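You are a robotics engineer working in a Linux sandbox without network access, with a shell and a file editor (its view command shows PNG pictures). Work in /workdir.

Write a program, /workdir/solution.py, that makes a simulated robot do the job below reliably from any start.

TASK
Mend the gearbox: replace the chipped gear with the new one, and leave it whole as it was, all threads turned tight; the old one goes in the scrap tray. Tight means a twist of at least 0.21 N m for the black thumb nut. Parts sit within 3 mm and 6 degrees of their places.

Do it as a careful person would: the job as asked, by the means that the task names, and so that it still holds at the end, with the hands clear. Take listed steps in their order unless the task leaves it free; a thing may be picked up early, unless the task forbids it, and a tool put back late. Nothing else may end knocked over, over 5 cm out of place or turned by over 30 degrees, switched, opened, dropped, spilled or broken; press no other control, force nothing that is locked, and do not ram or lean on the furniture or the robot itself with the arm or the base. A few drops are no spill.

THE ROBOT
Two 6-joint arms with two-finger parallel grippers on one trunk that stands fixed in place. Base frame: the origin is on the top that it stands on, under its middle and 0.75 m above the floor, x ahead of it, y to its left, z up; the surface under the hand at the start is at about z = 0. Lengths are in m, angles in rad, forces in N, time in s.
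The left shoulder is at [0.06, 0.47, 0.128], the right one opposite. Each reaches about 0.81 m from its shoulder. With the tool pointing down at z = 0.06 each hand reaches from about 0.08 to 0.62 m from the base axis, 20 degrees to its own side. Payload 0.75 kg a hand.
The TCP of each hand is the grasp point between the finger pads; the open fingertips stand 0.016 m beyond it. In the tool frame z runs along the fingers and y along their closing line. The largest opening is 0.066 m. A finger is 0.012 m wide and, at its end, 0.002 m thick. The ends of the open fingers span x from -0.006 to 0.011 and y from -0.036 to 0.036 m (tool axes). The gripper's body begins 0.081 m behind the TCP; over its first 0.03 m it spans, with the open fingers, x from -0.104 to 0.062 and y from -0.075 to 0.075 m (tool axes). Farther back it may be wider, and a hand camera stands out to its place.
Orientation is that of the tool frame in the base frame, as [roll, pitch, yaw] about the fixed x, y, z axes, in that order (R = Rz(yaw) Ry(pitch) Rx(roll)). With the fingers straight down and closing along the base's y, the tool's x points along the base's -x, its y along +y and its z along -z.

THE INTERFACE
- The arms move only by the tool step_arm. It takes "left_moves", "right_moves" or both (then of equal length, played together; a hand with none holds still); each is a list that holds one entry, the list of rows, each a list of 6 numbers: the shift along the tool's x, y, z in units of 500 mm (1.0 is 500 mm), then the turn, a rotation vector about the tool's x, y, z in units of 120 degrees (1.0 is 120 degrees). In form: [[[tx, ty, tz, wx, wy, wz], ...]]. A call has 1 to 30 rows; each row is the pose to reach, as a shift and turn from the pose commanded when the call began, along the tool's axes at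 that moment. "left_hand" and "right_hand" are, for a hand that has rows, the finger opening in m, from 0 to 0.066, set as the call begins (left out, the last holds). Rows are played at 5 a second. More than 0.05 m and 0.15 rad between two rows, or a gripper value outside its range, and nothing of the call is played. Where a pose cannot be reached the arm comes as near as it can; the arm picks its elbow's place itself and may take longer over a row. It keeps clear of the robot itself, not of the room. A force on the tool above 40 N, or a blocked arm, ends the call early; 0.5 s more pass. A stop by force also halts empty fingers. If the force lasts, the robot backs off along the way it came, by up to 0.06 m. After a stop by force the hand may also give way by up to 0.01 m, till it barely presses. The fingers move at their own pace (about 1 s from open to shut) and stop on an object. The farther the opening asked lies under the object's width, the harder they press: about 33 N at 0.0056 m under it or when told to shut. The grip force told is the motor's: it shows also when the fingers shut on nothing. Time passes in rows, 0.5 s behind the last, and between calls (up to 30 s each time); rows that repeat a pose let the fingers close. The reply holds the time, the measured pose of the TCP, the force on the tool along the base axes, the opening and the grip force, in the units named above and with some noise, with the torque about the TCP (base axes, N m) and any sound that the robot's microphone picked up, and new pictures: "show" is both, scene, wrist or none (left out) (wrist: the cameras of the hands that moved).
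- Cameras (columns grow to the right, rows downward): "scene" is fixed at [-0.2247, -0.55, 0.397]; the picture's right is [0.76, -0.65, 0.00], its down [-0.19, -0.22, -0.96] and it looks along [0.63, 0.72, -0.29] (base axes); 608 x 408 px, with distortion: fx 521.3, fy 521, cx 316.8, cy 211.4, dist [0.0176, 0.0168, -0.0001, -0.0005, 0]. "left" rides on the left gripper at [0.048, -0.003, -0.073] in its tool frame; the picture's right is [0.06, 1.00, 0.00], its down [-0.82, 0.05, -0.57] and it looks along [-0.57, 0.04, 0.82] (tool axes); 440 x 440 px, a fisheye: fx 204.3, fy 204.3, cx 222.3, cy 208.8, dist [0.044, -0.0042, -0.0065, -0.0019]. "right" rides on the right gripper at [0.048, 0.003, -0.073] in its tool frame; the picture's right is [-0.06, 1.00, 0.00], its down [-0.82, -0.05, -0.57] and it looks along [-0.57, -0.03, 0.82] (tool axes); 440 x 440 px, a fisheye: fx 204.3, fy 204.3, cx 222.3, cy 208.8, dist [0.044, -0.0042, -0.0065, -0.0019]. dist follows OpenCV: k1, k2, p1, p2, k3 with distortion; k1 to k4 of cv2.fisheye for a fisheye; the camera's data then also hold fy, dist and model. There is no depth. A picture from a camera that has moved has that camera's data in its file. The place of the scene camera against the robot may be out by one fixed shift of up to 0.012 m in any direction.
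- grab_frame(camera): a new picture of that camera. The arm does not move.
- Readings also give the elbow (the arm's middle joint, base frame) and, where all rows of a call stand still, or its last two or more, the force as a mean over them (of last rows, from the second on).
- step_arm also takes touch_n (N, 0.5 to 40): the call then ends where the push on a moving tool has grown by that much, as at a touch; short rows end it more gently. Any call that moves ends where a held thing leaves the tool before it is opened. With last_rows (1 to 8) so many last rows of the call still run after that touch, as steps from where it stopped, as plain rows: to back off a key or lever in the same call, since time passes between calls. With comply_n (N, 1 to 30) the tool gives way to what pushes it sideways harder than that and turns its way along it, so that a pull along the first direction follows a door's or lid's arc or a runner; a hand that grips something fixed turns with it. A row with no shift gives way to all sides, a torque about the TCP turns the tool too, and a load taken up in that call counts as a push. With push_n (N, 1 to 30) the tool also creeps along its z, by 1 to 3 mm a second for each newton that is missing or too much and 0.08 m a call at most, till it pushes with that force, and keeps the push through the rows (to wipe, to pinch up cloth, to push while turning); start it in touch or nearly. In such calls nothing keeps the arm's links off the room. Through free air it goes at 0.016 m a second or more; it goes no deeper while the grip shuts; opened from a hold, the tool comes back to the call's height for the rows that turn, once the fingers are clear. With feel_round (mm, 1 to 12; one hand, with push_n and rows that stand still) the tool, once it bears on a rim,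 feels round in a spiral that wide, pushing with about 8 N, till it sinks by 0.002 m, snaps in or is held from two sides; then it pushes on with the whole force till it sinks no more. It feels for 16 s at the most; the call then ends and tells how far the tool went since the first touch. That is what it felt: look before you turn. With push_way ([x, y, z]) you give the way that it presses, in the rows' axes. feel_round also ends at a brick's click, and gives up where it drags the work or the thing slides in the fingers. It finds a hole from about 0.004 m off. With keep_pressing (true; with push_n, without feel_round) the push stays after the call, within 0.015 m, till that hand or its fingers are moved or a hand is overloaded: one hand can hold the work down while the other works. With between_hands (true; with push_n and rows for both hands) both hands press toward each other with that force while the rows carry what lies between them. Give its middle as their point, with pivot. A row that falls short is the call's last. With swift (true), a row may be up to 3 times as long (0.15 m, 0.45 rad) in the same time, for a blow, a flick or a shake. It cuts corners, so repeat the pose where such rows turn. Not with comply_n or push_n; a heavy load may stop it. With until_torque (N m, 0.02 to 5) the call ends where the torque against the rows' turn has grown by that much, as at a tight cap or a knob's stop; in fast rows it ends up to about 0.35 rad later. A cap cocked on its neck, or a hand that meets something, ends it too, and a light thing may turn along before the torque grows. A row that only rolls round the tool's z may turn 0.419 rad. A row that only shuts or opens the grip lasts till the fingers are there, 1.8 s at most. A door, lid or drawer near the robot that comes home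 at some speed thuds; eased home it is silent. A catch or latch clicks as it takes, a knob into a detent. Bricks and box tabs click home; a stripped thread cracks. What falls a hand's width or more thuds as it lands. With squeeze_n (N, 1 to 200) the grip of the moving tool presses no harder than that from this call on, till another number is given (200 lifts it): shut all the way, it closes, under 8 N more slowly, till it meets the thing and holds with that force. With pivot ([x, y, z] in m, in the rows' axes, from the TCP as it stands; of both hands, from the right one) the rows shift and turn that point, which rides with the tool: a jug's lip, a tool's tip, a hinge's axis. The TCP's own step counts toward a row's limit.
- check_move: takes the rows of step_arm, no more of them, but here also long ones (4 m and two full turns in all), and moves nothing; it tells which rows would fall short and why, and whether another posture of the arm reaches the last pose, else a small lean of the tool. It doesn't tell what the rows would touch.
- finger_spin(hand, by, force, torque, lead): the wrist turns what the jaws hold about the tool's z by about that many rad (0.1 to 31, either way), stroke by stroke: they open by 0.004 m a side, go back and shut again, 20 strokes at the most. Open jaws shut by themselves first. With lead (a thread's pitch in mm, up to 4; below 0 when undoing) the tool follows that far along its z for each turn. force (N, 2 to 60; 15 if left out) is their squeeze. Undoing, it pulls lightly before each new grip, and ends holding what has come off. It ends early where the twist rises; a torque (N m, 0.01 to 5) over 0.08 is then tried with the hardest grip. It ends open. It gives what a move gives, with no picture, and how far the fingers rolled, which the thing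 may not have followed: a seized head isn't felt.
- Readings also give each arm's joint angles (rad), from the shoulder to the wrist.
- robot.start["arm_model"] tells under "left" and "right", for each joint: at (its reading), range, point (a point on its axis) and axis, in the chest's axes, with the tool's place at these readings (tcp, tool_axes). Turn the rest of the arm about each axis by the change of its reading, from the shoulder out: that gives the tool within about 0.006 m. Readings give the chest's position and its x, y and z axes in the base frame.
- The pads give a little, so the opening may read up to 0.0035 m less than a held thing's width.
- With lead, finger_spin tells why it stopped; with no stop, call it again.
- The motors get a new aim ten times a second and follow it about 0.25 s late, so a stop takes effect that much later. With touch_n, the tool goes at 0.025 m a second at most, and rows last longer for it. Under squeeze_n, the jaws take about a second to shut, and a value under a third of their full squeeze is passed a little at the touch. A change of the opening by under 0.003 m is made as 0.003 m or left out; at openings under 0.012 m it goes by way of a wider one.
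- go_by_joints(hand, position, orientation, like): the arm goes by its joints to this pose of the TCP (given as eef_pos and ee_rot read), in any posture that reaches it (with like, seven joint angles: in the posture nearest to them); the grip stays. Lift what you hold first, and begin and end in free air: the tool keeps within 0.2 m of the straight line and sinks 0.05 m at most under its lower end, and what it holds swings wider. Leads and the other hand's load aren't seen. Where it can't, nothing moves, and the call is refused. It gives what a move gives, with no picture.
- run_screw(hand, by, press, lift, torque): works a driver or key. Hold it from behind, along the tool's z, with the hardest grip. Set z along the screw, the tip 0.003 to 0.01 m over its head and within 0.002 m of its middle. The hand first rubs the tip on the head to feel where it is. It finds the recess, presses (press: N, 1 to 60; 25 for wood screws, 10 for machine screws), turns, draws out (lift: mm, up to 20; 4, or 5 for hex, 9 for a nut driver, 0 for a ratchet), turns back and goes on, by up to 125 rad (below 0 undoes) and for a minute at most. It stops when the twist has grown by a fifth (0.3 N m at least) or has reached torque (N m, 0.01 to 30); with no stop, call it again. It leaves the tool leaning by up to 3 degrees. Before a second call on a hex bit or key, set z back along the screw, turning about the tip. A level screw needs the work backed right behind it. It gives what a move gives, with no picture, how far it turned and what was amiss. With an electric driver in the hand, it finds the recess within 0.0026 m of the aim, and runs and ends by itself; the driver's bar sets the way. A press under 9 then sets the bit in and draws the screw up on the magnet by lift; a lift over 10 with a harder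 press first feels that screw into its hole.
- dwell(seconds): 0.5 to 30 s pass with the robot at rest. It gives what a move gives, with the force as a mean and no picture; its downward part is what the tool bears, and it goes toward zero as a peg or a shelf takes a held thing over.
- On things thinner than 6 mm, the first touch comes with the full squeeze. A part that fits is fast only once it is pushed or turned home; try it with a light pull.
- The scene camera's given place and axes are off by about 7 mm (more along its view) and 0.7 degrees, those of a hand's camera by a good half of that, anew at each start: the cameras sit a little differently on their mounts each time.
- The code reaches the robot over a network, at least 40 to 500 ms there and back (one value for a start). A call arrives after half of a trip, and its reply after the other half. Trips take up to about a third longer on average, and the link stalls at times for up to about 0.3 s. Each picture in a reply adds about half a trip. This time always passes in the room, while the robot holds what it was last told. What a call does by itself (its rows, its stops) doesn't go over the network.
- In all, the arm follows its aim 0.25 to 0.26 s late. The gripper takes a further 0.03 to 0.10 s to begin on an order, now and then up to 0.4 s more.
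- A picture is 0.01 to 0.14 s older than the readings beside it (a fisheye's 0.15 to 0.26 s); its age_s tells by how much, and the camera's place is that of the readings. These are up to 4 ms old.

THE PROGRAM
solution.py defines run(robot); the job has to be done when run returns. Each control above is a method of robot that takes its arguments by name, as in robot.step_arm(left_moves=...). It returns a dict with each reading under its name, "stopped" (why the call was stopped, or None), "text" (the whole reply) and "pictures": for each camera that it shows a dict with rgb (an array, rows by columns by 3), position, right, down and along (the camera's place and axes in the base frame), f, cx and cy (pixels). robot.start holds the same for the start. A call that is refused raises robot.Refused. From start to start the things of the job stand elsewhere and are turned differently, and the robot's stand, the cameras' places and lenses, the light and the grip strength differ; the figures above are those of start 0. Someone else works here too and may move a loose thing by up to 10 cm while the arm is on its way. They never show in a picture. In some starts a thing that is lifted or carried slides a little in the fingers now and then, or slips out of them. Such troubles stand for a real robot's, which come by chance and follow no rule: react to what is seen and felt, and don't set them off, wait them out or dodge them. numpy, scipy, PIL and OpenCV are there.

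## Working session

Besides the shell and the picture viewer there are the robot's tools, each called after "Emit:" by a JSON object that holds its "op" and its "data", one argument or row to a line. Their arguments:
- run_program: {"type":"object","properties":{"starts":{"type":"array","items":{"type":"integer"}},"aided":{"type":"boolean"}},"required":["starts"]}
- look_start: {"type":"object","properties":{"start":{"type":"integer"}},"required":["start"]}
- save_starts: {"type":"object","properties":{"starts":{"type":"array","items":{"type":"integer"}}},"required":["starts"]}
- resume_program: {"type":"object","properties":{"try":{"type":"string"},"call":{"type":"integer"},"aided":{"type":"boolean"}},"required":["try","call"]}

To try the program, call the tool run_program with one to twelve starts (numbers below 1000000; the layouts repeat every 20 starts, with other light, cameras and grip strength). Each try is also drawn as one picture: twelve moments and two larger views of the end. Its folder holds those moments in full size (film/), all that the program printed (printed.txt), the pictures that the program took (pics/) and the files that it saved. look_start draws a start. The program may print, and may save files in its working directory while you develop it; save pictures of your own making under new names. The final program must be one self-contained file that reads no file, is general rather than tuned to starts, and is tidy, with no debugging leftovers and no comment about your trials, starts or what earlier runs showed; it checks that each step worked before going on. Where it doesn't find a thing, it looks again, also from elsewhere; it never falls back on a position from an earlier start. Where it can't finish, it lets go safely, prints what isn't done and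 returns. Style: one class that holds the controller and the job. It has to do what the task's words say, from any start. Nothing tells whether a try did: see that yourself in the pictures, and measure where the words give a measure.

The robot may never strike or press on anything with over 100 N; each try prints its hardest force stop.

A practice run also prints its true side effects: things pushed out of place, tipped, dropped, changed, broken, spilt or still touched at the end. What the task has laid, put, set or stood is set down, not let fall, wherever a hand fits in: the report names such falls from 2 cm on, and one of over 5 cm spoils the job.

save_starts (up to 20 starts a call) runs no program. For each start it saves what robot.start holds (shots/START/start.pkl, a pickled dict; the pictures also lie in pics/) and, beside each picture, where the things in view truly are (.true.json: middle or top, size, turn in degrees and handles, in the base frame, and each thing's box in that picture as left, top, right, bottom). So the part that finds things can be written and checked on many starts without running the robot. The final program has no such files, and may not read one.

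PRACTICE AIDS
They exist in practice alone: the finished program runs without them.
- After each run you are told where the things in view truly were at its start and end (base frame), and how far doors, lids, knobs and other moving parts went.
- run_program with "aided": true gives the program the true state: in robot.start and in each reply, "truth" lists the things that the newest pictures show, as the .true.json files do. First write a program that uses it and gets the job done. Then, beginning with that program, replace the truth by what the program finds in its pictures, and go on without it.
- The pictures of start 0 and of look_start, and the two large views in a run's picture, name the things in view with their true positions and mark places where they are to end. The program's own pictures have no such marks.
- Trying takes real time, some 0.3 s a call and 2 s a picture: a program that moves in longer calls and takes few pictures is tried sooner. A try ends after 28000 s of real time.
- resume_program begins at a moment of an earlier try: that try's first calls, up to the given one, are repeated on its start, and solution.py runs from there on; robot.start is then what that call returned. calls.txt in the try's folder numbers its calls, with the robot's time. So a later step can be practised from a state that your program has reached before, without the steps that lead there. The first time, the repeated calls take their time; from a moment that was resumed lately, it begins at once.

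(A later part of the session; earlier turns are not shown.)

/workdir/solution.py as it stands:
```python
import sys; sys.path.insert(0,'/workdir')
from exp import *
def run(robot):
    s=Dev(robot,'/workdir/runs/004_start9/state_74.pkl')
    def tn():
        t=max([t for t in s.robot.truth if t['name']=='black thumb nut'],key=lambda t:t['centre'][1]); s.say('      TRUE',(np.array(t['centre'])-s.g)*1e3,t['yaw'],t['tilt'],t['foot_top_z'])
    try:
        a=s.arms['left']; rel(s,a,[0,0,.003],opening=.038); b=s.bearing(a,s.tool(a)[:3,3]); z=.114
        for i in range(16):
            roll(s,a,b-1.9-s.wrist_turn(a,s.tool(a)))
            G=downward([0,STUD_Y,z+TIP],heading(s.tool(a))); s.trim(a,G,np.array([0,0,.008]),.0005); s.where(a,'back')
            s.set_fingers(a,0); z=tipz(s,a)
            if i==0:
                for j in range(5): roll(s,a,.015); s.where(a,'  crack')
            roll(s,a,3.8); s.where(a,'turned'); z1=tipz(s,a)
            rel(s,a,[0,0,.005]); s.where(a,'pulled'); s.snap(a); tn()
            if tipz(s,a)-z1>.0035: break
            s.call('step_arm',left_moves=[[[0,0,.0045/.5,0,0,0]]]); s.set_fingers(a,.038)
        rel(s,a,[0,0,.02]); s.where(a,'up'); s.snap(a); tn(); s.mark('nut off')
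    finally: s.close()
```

```bash
cd /workdir; d=$(ls -d runs/*|tail -1); cat $d/log.txt; tail -1 $d/calls.txt|cut -c1-200
```

```text
81 144 back tip [ -0.9  93.1 116.6] lean [-0.6  0.5] yaw -165.5 gap 38.0 0.0 F [-0.9, 1.0, -4.9] [-0.33, -0.07, 0.02]
83 146   crack tip [ -0.1  91.4 116.6] lean [-0.2  0.1] yaw -165.6 gap 26.1 32.8 F [5.6, -10.1, -0.3] [0.38, 0.02, -0.07]
84 148   crack tip [ -0.2  91.6 116.4] lean [-0.2  0.1] yaw -164.6 gap 26.1 32.8 F [5.5, -9.3, -0.3] [0.24, 0.3, -0.1]
85 148   crack tip [ -0.2  91.6 116.4] lean [-0.2  0.1] yaw -164.0 gap 26.1 32.9 F [3.7, -5.8, -3.1] [-0.24, -0.02, -0.1]
86 150   crack tip [ -0.2  91.6 116.4] lean [-0.2  0.1] yaw -162.7 gap 26.1 33.4 F [5.9, -8.2, -0.3] [0.08, 0.29, -0.08]
87 151   crack tip [ -0.2  91.6 116.4] lean [-0.2  0.1] yaw -162.1 gap 26.1 32.7 F [1.1, -1.6, -4.0] [-0.42, -0.13, -0.07]
88 154 turned tip [  0.6  91.8 117.4] lean [-0.2  0. ] yaw 55.3 gap 26.1 32.1 F [2.0, -3.3, -1.9] [-0.44, -0.26, -0.05]
89 155 pulled tip [  0.4  92.1 117.4] lean [-0.3  0.2] yaw 55.8 gap 26.1 33.0 F [-2.0, 3.5, -18.2] [-0.46, -0.3, -0.08]
91 156       TRUE [  0.  92. 119.] 131.0 0 [0.112, 0.127]
97 166 back tip [  0.1  92.2 119.8] lean [-0.3  0.1] yaw -165.3 gap 38.0 0.1 F [1.7, -2.1, -1.1] [0.26, 0.08, -0.04]
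99 170 turned tip [  0.3  91.6 121. ] lean [-0.3 -0.3] yaw 52.0 gap 26.7 32.6 F [2.8, -3.9, 3.4] [0.18, 0.0, -0.03]
100 171 pulled tip [  0.3  91.6 121. ] lean [-0.3 -0.3] yaw 52.4 gap 26.7 33.0 F [-3.2, 5.3, -22.0] [-0.35, -0.37, -0.13]
102 173       TRUE [  0.  92. 120.] -11.0 0 [0.112, 0.127]
110 184 back tip [  0.   91.6 122. ] lean [-0.4 -0.4] yaw -165.6 gap 37.7 0.1 F [3.3, -6.3, 0.6] [0.29, 0.1, 0.0]
112 188 turned tip [  0.4  91.9 122.6] lean [-0.2 -0.4] yaw 51.4 gap 26.7 33.4 F [1.9, -2.3, 0.8] [-0.29, -0.39, -0.08]
113 190 pulled tip [  0.3  92.  122.6] lean [-0.2 -0.4] yaw 51.7 gap 26.7 33.2 F [-1.0, 1.3, -15.6] [-0.33, -0.39, -0.12]
115 191       TRUE [  0.  92. 121.] -154.0 0 [0.113, 0.128]
118 197 back tip [ -0.4  92.  123.3] lean [-0.5 -0.4] yaw -165.4 gap 37.7 0.1 F [1.3, -2.2, -1.3] [-0.19, -0.09, 0.02]
120 201 turned tip [  0.2  91.8 124. ] lean [-0.1 -0.5] yaw 50.8 gap 26.1 32.9 F [-1.0, 1.9, 1.3] [-0.31, -0.46, -0.05]
121 202 pulled tip [ -0.1  91.6 124.4] lean [-0.4 -0.6] yaw 51.3 gap 26.1 33.3 F [-3.1, 4.4, -14.7] [-0.32, -0.41, -0.12]
123 204       TRUE [  0.  92. 121.] 64.0 0 [0.114, 0.129]
126 210 back tip [ -0.2  92.1 124.9] lean [-0.5 -0.5] yaw -165.6 gap 38.3 0.0 F [1.1, -1.2, -2.0] [0.07, -0.01, 0.01]
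128 214 turned tip [  0.4  91.6 125.7] lean [-0.1 -0.6] yaw 50.6 gap 26.1 32.5 F [2.4, -3.0, 0.1] [-0.19, -0.25, -0.05]
129 215 pulled tip [ -0.1  91.6 125.4] lean [-0.4 -0.6] yaw 51.1 gap 26.1 33.0 F [-2.2, 4.1, -17.7] [-0.41, -0.47, -0.09]
131 217       TRUE [  0.  92. 122.] -81.0 0 [0.115, 0.13]
134 223 back tip [  0.3  91.8 125.9] lean [-0.4 -0.4] yaw -165.8 gap 38.0 0.0 F [2.0, -2.5, -1.1] [-0.18, 0.03, 0.04]
136 227 turned tip [  0.3  91.3 126.7] lean [-0.1 -0.6] yaw 50.0 gap 26.7 32.7 F [4.2, -5.3, 1.0] [0.25, 0.0, -0.05]
137 228 pulled tip [  0.   91.4 126.8] lean [-0.3 -0.6] yaw 50.8 gap 26.7 32.9 F [-2.0, 5.5, -16.1] [-0.4, -0.34, -0.08]
139 230       TRUE [  0.  92. 123.] 135.0 0 [0.115, 0.13]
146 240 back tip [  0.   91.8 126.9] lean [-0.5 -0.6] yaw -165.4 gap 37.7 0.0 F [2.3, -4.3, -0.3] [-0.2, -0.06, -0.05]
148 244 turned tip [  0.3  91.5 128.2] lean [-0.3 -0.8] yaw 51.5 gap 26.7 32.9 F [1.2, -2.0, 1.1] [-0.5, -0.35, -0.04]
149 245 pulled tip [ -0.2  91.5 128.1] lean [-0.4 -0.5] yaw 51.9 gap 26.7 33.3 F [0.6, -0.9, -11.1] [-0.41, -0.24, -0.1]
151 247       TRUE [  0.  92. 124.] -7.0 0 [0.116, 0.131]
158 257 back tip [  0.4  91.7 128.5] lean [-0.2 -0.6] yaw -166.0 gap 37.7 0.1 F [5.3, -8.8, 1.8] [-0.17, 0.03, 0.03]
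160 261 turned tip [ -0.2  91.3 128.6] lean [-0.3 -0.8] yaw 50.4 gap 26.1 33.1 F [0.9, -0.1, -3.1] [-0.09, -0.16, -0.03]
161 262 pulled tip [ -0.2  91.3 129. ] lean [-0.3 -0.8] yaw 50.8 gap 26.1 32.5 F [1.4, -1.1, -8.4] [-0.41, -0.4, -0.08]
163 264       TRUE [  0.  92. 124.] -148.0 0 [0.117, 0.132]
168 272 back tip [ -0.3  92.2 129.4] lean [-0.4 -0.6] yaw -166.0 gap 38.3 0.1 F [-0.7, -0.4, 0.0] [0.29, 0.09, -0.06]
170 276 turned tip [  0.2  91.6 130.3] lean [-0.1 -0.7] yaw 51.5 gap 26.1 33.2 F [1.3, -2.2, 1.1] [-0.39, -0.25, -0.05]
171 278 pulled tip [  0.   91.8 130.3] lean [-0.2 -0.7] yaw 52.0 gap 26.1 33.2 F [-0.6, 0.9, -12.6] [-0.45, -0.31, -0.06]
173 279       TRUE [  0.  92. 125.] 68.0 0 [0.118, 0.133]
181 290 back tip [ -0.8  92.1 131.1] lean [-0.5 -0.8] yaw -165.7 gap 38.0 0.1 F [-2.7, 2.1, -3.6] [-0.23, -0.23, 0.03]
183 295 turned tip [  0.1  91.6 131.7] lean [-0.4 -1. ] yaw 51.2 gap 26.1 33.1 F [4.9, -7.4, 1.8] [-0.01, -0.08, -0.03]
184 296 pulled tip [  0.1  92.4 133.4] lean [-0.5 -0.8] yaw 51.9 gap 26.1 32.8 F [-0.9, 2.1, -6.8] [-0.4, -0.22, -0.03]
186 297       TRUE [  0.  92. 128.] -83.0 0 [0.121, 0.136]
191 305 back tip [ -0.5  91.7 133.6] lean [-0.6 -1.1] yaw -166.0 gap 38.0 0.0 F [0.5, 0.9, -1.8] [-0.24, -0.22, -0.04]
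193 310 turned tip [ -1.6  91.6 133.4] lean [-0.7 -1. ] yaw 51.2 gap 0.0 25.3 F [1.5, -2.4, -0.3] [-0.14, -0.12, 0.0]
194 311 pulled tip [ -2.6  93.4 134.9] lean [-1.  -0.5] yaw 51.6 gap 0.0 25.2 F [-3.3, 5.2, -5.4] [-0.23, -0.22, -0.01]
196 312       TRUE [  0.  92. 126.] -84.0 0 [0.118, 0.133]
204 324 back tip [  0.1  91.8 134.6] lean [-0.2 -1. ] yaw -165.5 gap 38.0 0.0 F [2.4, -4.6, 2.4] [0.33, 0.1, -0.03]
206 329 turned tip [ -0.9  91.3 134.5] lean [-0.5 -1.1] yaw 51.4 gap 0.0 25.4 F [2.6, -5.3, 1.4] [0.18, 0.02, -0.05]
207 330 pulled tip [ -1.5  92.7 135.3] lean [-0.7 -0.9] yaw 51.9 gap 0.0 25.6 F [-3.3, 4.0, -5.2] [-0.24, -0.19, -0.02]
209 331       TRUE [  0.  92. 126.] -84.0 0 [0.118, 0.133]
214 340 back tip [ -0.5  91.8 135.5] lean [-0.5 -1.2] yaw -165.7 gap 38.0 0.0 F [-0.6, 1.1, -1.5] [-0.02, 0.09, -0.04]
216 344 turned tip [  0.6  91.  135.4] lean [ 0.  -1.3] yaw 51.3 gap 0.0 26.0 F [1.7, -2.0, 0.2] [0.0, -0.03, -0.01]
217 345 pulled tip [ -0.9  93.2 136.7] lean [-0.4 -0.7] yaw 52.1 gap 0.0 25.7 F [-3.8, 5.7, -5.5] [-0.31, -0.12, -0.04]
219 347       TRUE [  0.  92. 126.] -84.0 0 [0.118, 0.133]
225 356 back tip [ -0.4  91.8 136.9] lean [-0.3 -1.2] yaw -165.7 gap 38.0 0.0 F [0.2, 0.2, -1.0] [-0.33, -0.13, -0.03]
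227 361 turned tip [ -0.   92.9 136.9] lean [-0.2 -1. ] yaw 51.4 gap 0.0 25.8 F [-0.1, 1.0, -1.9] [-0.11, -0.07, 0.0]
228 362 pulled tip [ -1.   94.3 138. ] lean [-0.5 -0.5] yaw 51.9 gap 0.0 25.6 F [-4.2, 5.8, -6.2] [-0.28, -0.14, 0.0]
230 363       TRUE [  0.  92. 126.] -84.0 0 [0.118, 0.133]
237 373 back tip [ -0.4  91.6 137.6] lean [-0.3 -1.3] yaw -165.6 gap 38.0 0.1 F [3.0, -6.0, 2.6] [-0.06, 0.02, -0.02]
239 378 turned tip [ -0.3  92.8 137.5] lean [-0.3 -1. ] yaw 51.8 gap 0.0 26.1 F [-2.1, 2.9, -1.9] [-0.24, -0.17, -0.02]
240 379 pulled tip [ -1.5  94.7 139.6] lean [-0.7 -0.4] yaw 52.2 gap 0.0 25.8 F [-3.6, 6.5, -5.8] [-0.27, -0.15, -0.02]
242 381       TRUE [  0.  92. 126.] -84.0 0 [0.118, 0.133]
250 392 back tip [  1.1  91.2 138.7] lean [-0.1 -1.5] yaw -165.6 gap 38.0 0.0 F [2.6, -4.1, 1.8] [0.24, 0.2, 0.0]
252 397 turned tip [  1.2  91.7 138.4] lean [-0.  -1.4] yaw 51.2 gap 0.0 25.7 F [3.2, -4.4, 2.6] [0.2, 0.24, -0.03]
253 398 pulled tip [ -0.5  94.3 138.3] lean [-0.4 -0.7] yaw 51.7 gap 0.0 25.9 F [-3.0, 4.3, -5.6] [-0.31, -0.14, 0.01]
255 400       TRUE [  0.  92. 126.] -84.0 0 [0.118, 0.133]
258 405 up tip [  0.2  93.7 152.2] lean [-0.4 -0.4] yaw 51.7 gap 38.0 0.0 F [-2.5, 4.8, -5.8] [-0.29, -0.14, -0.01]
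260 406       TRUE [  0.  92. 126.] -84.0 0 [0.118, 0.133]
260 406 === MARK nut off
260 406.7 s grab_frame
```

```bash
cd /workdir && ls && cat build.sh && wc -l src/*.py dev.py exp.py solution.py
```

```text
__pycache__
a1.py
a2.py
a3.py
a4.py
a5.py
ba.py
build.sh
dev.py
exp.py
job.py
kin.py
lin.pkl
mont.py
pics
pnp.pkl
runs
shots
show.py
solution.py
src
start0
tr.py
v
vis.py
cd /workdir; cat src/*.py > job.py; python3 -c "import job"
  125 src/10_geometry.py
  228 src/20_vision.py
   55 src/30_parts.py
  168 src/50_control.py
   42 dev.py
   24 exp.py
   20 solution.py
  662 total
```

```bash
cd /workdir && cat src/10_geometry.py src/20_vision.py
```

```text
"""Mends the gearbox with the hand cameras as the only measuring tools.

The gearbox serves as the calibration target for both arms, and all poses are kept in its
frame (the "room"): origin on the table under its middle, y along the end plate, z up.
"""
from types import SimpleNamespace as Record

import cv2
import numpy as np
from numpy.linalg import inv, norm
from scipy.spatial.transform import Rotation

# ---------------------------------------------------------------- geometry


def rot(vector):
    return cv2.Rodrigues(np.asarray(vector, float))[0]


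def rotvec(matrix):
    return Rotation.from_matrix(matrix).as_rotvec()


def frame(position=(0, 0, 0), axes=np.eye(3)):
    pose = np.eye(4)
    pose[:3, :3], pose[:3, 3] = axes, position
    return pose


def twist(x):
    return frame(x[:3], rot(x[3:]))


def level(position, yaw=0.0):
    return frame(position, rot([0, 0, yaw]))


def downward(position, yaw):
    """Tool pose with the fingers down and the camera facing along the heading yaw."""
    return level(position, yaw) @ np.diag([-1.0, 1.0, -1.0, 1.0])


def heading(tool):
    return np.arctan2(-tool[0, 1], tool[1, 1])


def wrap(angle, period=2 * np.pi):
    return (angle + period / 2) % period - period / 2


def apply(pose, points):
    return np.asarray(points) @ pose[:3, :3].T + pose[:3, 3]


def difference(goal, pose):
    return np.r_[goal[:3, 3] - pose[:3, 3], rotvec(goal[:3, :3] @ pose[:3, :3].T)]


def unit(vectors):
    return vectors / (norm(vectors, axis=-1, keepdims=True) + 1e-12)


# ---------------------------------------------------------------- arm kinematics

JOINTS = [0, 1, 3, 4, 5, 6]
DEAD_BAND = np.array([2.5, 16, 6, 0.7, 2.5, 3]) * 1e-3
# Expected size of an arm's errors: joint zeros, sag, and a small twist of each link.
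ERROR_SIZE = np.r_[0.06, [0.025] * 5, [0.015] * 6,
                   0.03, 0.03, 0.001, [0.004] * 3, ([0.0008] * 3 + [0.005] * 3) * 5]


def chain(arm, q, errors=None):
    """Tool pose, joint Jacobian and link frames: as read, or in the room with the errors."""
    pose, links = np.eye(4), []
    if errors is not None:
        q = q + errors[:6] + errors[6:12] * chain(arm, q)[1][2]
        pose = arm.stand
    for j in range(6):
        pose = pose @ frame(arm.points[j])
        if errors is not None:
            pose = pose @ twist(errors[12 + 6 * j:18 + 6 * j])
        links.append(pose)
        turn = rot(arm.axes[j] * (q[j] - arm.zero[j]))
        pose = pose @ frame(-turn @ arm.points[j], turn)
    pose, links = pose @ arm.tool, np.array(links)
    axes = np.einsum("jab,jb->ja", links[:, :3, :3], arm.axes)
    return pose, np.vstack([np.cross(axes, pose[:3, 3] - links[:, :3, 3]).T, axes.T]), links


def joints_for(arm, goal, q, errors=None):
    """Joint angles near q that come closest to the goal, and what they miss it by."""
    for _ in range(25):
        pose, jacobian, _ = chain(arm, q, errors)
        miss = difference(goal, pose)
        if norm(miss) < 2e-5:
            break
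        step = np.linalg.solve(jacobian.T @ jacobian + 1e-6 * np.eye(6), jacobian.T @ miss)
        q = np.clip(q + step * min(1, 0.5 / np.abs(step).max()), *arm.limits)
    return q, norm(miss)


def fit_errors(arm):
    """The arm's errors that best explain where its camera was seen to be."""
    errors = arm.errors
    for _ in range(2):
        matrix, vector = np.diag(ERROR_SIZE ** -2), -errors / ERROR_SIZE ** 2
        for q, camera, weight in arm.sightings:
            tool, jacobian, links = chain(arm, q, errors)
            expected = tool @ arm.mount
            joints = jacobian.copy()
            joints[:3] += np.cross(jacobian[3:].T, expected[:3, 3] - tool[:3, 3]).T
            slopes = [joints, joints * jacobian[2]]
            for link in links:
                axes = link[:3, :3]
                lever = np.cross(axes.T, expected[:3, 3] - link[:3, 3]).T
                slopes.append(np.block([[axes, lever], [np.zeros((3, 3)), axes]]))
            slopes = np.hstack(slopes)
            miss = difference(camera, expected)
            weight = weight / (1 + (miss @ weight @ miss / 60 if len(arm.sightings) > 10 else 0))
            matrix = matrix + slopes.T @ weight @ slopes
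            vector = vector + slopes.T @ weight @ miss
        errors = errors + np.linalg.solve(matrix, vector)
    return errors


# ---------------------------------------------------------------- pictures and solids

WOOD, BLUE, GREY, STEEL, BLACK, UNSEEN = range(6)
TINT = np.array([-0.7, 0.5, -0.15, -0.1, -0.1, 0.0])
LIGHTNESS = np.array([1.0, 0.6, 1.0, 1.0, -0.3, 0.0])
EDGE_INSET = np.array([0.0, 0.47, 0.4, 0.0, -0.06, 0.0])


def make_view(picture):
    rgb = picture["rgb"].astype(np.float32)
    smooth = cv2.GaussianBlur(rgb, (0, 0), 0.7) + 12
    axes = Rotation.from_matrix(np.c_[picture["right"], picture["down"], picture["along"]])
    return Record(rgb=rgb, read=frame(picture["position"], axes.as_matrix()),
                  cues=np.dstack([np.log(smooth[..., 2] / smooth[..., 0]), np.log(smooth.mean(2))]),
                  focal=np.array([picture["f"], picture["fy"]]), dist=picture["dist"],
                  centre=np.array([picture["cx"], picture["cy"]]))


def stretch(view, angle):
    k, a = view.dist, np.minimum(angle * angle, 1.9)
    return 1 + a * (k[0] + a * (k[1] + a * (k[2] + a * k[3])))


def project(view, points):
    """Fisheye pixels of points in the camera's frame."""
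    radius = np.hypot(points[..., 0], points[..., 1]) + 1e-12
    angle = np.arctan2(radius, points[..., 2])
    scale = angle * stretch(view, angle) / radius
    return view.centre + view.focal * points[..., :2] * scale[..., None]


def in_picture(view, pixels):
    size = np.array(view.rgb.shape[1::-1])
    inside = ((pixels > 4) & (pixels < size - 5)).all(-1)
    return inside & (norm((pixels - view.centre) / view.focal, axis=-1) < 1.05)


def sample(image, pixels):
    return cv2.remap(image, pixels.astype(np.float32), None, cv2.INTER_LINEAR)


def ring(radius, count=32):
    angles = np.arange(count) * 2 * np.pi / count
    return radius * np.c_[np.cos(angles), np.sin(angles)]


def oblong(x, y):
    return np.array([[x, y], [-x, y], [-x, -y], [x, -y]])


def bevelled(corners, cut):
    before, after = (unit(np.roll(corners, s, 0) - corners) * cut for s in (1, -1))
    return np.stack([corners + before, corners + after], 1).reshape(-1, 2)


def prism(corners, bottom, top, kind):
    count = len(corners)
    return np.c_[corners, np.full(count, bottom)], np.c_[corners, np.full(count, top)], kind


def moved(solids, pose):
    return [(apply(pose, low), apply(pose, high), kind) for low, high, kind in solids]


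def faces(solid):
    """Outward normals and offsets of a convex prism's sides, bottom and top."""
    low, high, _ = solid
    k = len(low) // 3
    caps = [np.cross(rim[k] - rim[0], rim[2 * k] - rim[0]) for rim in (low, high)]
    normals = unit(np.vstack([np.cross(np.roll(low, -1, 0) - low, high - low)] + caps))
    anchors = np.vstack([low, low[0], high[0]])
    normals *= np.sign(((anchors - (low + high).mean(0) / 2) * normals).sum(1))[:, None]
    return normals, (normals * anchors).sum(1)


def first_hit(solids, eye, rays):
    """Index of the solid that each ray from the eye meets first, or -1."""
    depth, which = np.full(len(rays), np.inf), np.full(len(rays), -1)
    for index, solid in enumerate(solids):
        corners = np.vstack(solid[:2]) - eye
        middle = corners.mean(0)
        size = ((corners - middle) ** 2).sum(1).max()
        near = np.flatnonzero(middle @ middle - (rays @ middle) ** 2 < size)
        normals, offsets = faces(solid)
        slope = rays[near] @ normals.T
        reach = (offsets - normals @ eye) / np.where(slope == 0, 1e-12, slope)
        enter = np.where(slope < 0, reach, 0).max(1)
        hit = (enter < np.where(slope >= 0, reach, np.inf).min(1)) & (enter < depth[near])
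        depth[near[hit]], which[near[hit]] = enter[hit], index
    return which


def contour(solid, eye, spacing=0.012):
    """Points on a solid's outline (of steel: of its top), with tangents and outward ways."""
    low, high, kind = solid
    normals, offsets = faces(solid)
    facing = normals @ eye > offsets
    side = facing[:-2]
    top, bottom, upright = side != facing[-1], side != facing[-2], side != np.roll(side, 1)
    middle = (low + high).mean(0) / 2
    if kind == STEEL:
        top, bottom, upright, middle = side | True, side & False, side & False, high.mean(0)
    begins = np.vstack([high[top], low[bottom], low[upright]])
    ends = np.vstack([np.roll(high, -1, 0)[top], np.roll(low, -1, 0)[bottom], high[upright]])
    spans = norm(unit(begins - eye) - unit(ends - eye), axis=1) + 1e-9
    marks = np.arange(spacing / 2, spans.sum(), spacing)
    edge = np.searchsorted(np.cumsum(spans), marks)
    along = (ends - begins)[edge]
    points = ends[edge] - along * ((np.cumsum(spans)[edge] - marks) / spans[edge])[:, None]
    outward = unit(np.cross(along, points - eye))
    return points, unit(along), outward * np.sign(((points - middle) * outward).sum(1))[:, None]


def pixel_normals(view, camera, points, tangents, outward):
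    pixels, along, out = (project(view, apply(inv(camera), points + 1e-4 * way))
                          for way in (0, tangents, outward))
    normals = unit((along - pixels)[:, ::-1] * [1, -1])
    return pixels, normals * np.sign((normals * (out - pixels)).sum(1))[:, None]


def edge_sites(view, camera, solids, others=()):
    """Where the solids' outlines should show, and which change of tint or light marks them."""
    eye = camera[:3, 3]
    owners = [i for i, solid in enumerate(solids) if solid[2] != UNSEEN]
    outlines = [contour(solids[i], eye) for i in owners]
    points, tangents, outward = (np.vstack(column) for column in zip(*outlines))
    owner = np.repeat(owners, [len(outline[0]) for outline in outlines])
    scene = list(solids) + list(others) + moved(view.fingers, camera)
    rays = np.vstack([unit(points - eye) + outward * k for k in (-0.01, -0.001, 0.001, 0.01)])
    hits = first_hit(scene, eye, unit(rays)).reshape(4, -1)
    deep, inner, outer, far = np.array([solid[2] for solid in scene] + [WOOD])[hits]
    pixels, normals = pixel_normals(view, camera, points, tangents, outward)
    dark = (inner == BLACK) | (outer == BLACK)
    change = np.c_[TINT[outer] - TINT[inner], dark * (LIGHTNESS[outer] - LIGHTNESS[inner])]
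    good = ((hits[1] == owner) & (deep == inner) & (far == outer) & (outer != UNSEEN)
            & in_picture(view, pixels) & (norm(change, axis=1) > 0.3))
    return points[good], pixels[good], normals[good], unit(change[good]), EDGE_INSET[inner[good]]


def find_edges(view, pixels, normals, change, reach):
    """How far along each normal the expected change lies, and whether it is there at all."""
    steps = np.arange(-reach - 1.5, reach + 1.51, 0.5)
    cues = sample(view.cues, pixels[:, None] + normals[:, None] * steps[:, None])
    profile = (cues * change[:, None]).sum(2)
    rise, steps = profile[:, 6:] - profile[:, :-6], steps[3:-3]
    best = (np.minimum(rise, 0.5 + 0.1 * rise) * (1 - 0.4 * (steps / reach) ** 2)).argmax(1)
    shift, found = steps[best], rise[np.arange(len(best)), best] > 0.12
    if reach > 3:
        return shift, found
    steps = np.arange(-2.5, 2.51, 0.25)
    rgb = sample(view.rgb, pixels[:, None] + normals[:, None] * (shift[:, None] + steps)[..., None])
    sign = np.sign(change)
    profile = np.where(sign[:, 1:] != 0, rgb.mean(2) * sign[:, 1:],
                       (rgb[..., 2] - rgb[..., 0]) * sign[:, :1])
    rise = np.diff(profile, axis=1)
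    rise = np.maximum(rise - 0.3 * rise.max(1, keepdims=True), 0) + 1e-9
    return shift + rise @ (steps[1:] - 0.125) / rise.sum(1), found


def track(view, camera, sites, reaches, hold=None):
    """Fits the camera's pose in a thing's frame to the edges that sites(camera) expects.

    hold gives the standard deviations with which the thing keeps its first pose, in its own axes.
    """
    first = camera
    stiffness = np.diag(np.full(6, 1e-6) if hold is None else 0.5 / np.square(hold))
    damping = np.diag([1e5] * 3 + [10.0] * 3)
    for reach in reaches:
        points, pixels, normals, change, inset = sites(camera)
        count = len(points)
        if count < 20:
            return Record(camera=first, share=0.0, count=count)
        shift, found = find_edges(view, pixels, normals, change, reach)
        seen = (pixels + normals * (shift + inset)[:, None])[found]
        points, normals = points[found], normals[found]
        for round_ in range(8):
            local = apply(inv(camera), points)
            pixels = project(view, local)
            miss = ((seen - pixels) * normals).sum(1)
            slopes = np.stack([((project(view, local + 1e-6 * way) - pixels) * normals).sum(1) * 1e6
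                               for way in camera[:3, :3]], 1)
            slopes = np.c_[slopes, np.cross(points, slopes)]
            scale = max(0.5, 0.5 * reach * 0.75 ** round_)
            weights = (1 + (miss / scale) ** 2) ** (-1 if round_ < 4 or reach < 3 else -2)
            information = slopes.T @ (slopes * weights[:, None])
            strayed = difference(first @ inv(camera), np.eye(4))
            step = np.linalg.solve(information + stiffness + damping,
                                   slopes.T @ (weights * miss) - stiffness @ strayed)
            camera = inv(twist(step)) @ camera
    return Record(camera=camera, share=(np.abs(miss) < 1).sum() / count, count=count,
                  information=information, points=points, miss=miss)


# ---------------------------------------------------------------- the hand

TIP = 0.016
PAD_X = 0.003


def finger_solids(gap):
    """Hulls of the fingers in the tool's frame, a little oversize."""
    solids = []
    for side in (-1, 1):
        def section(x0, x1, inner, outer, z):
            y0, y1 = side * (gap / 2 + inner), side * (gap / 2 + outer)
            return np.array([[x0, y0, z], [x1, y0, z], [x1, y1, z], [x0, y1, z]])
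        waist = section(-0.02, 0.0195, 0.003, 0.024, -0.03)
        solids += [(section(-0.002, 0.0095, -0.001, 0.003, TIP + 0.001), waist, UNSEEN),
                   (section(-0.02, 0.021, 0.003, 0.043, -0.028),
                    section(-0.03, 0.026, 0.005, 0.043, -0.07), UNSEEN)]
    return solids + [prism(oblong(0.07, 0.08) - [0.04, 0], -0.12, -0.062, UNSEEN)]


def finger_sites(view, mount, gap):
    """The back, end and inner edge of both fingers, dark against what lies behind."""
    edges = (([17.7, 22.0, -30], [8.52, 2.24, 15.97], [1, 1, 1], np.linspace(0.03, 0.9, 22)),
             ([8.52, 0.08, 15.97], [-1.03, -0.04, 15.75], [0, -1, 0], np.linspace(0.2, 0.85, 6)),
             ([-1.03, -0.04, 15.75], [-25.3, 6.74, -50], [0, -1, 0], np.linspace(0.04, 1, 30)))
    rows = []
    for side in (np.array([1, -1, 1]), np.ones(3)):
        for begin, end, outward, shares in edges:
            begin, end = ((np.array(p) / 1000 + [0, gap / 2, 0]) * side for p in (begin, end))
            rows += [(begin + (end - begin) * s, unit(end - begin), outward * side) for s in shares]
    points, tangents, outward = (np.array(column) for column in zip(*rows))
    pixels, normals = pixel_normals(view, mount, points, tangents, outward)
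    return points, pixels, normals, np.tile([0.0, 1.0], (len(rows), 1)), np.zeros(len(rows))
```

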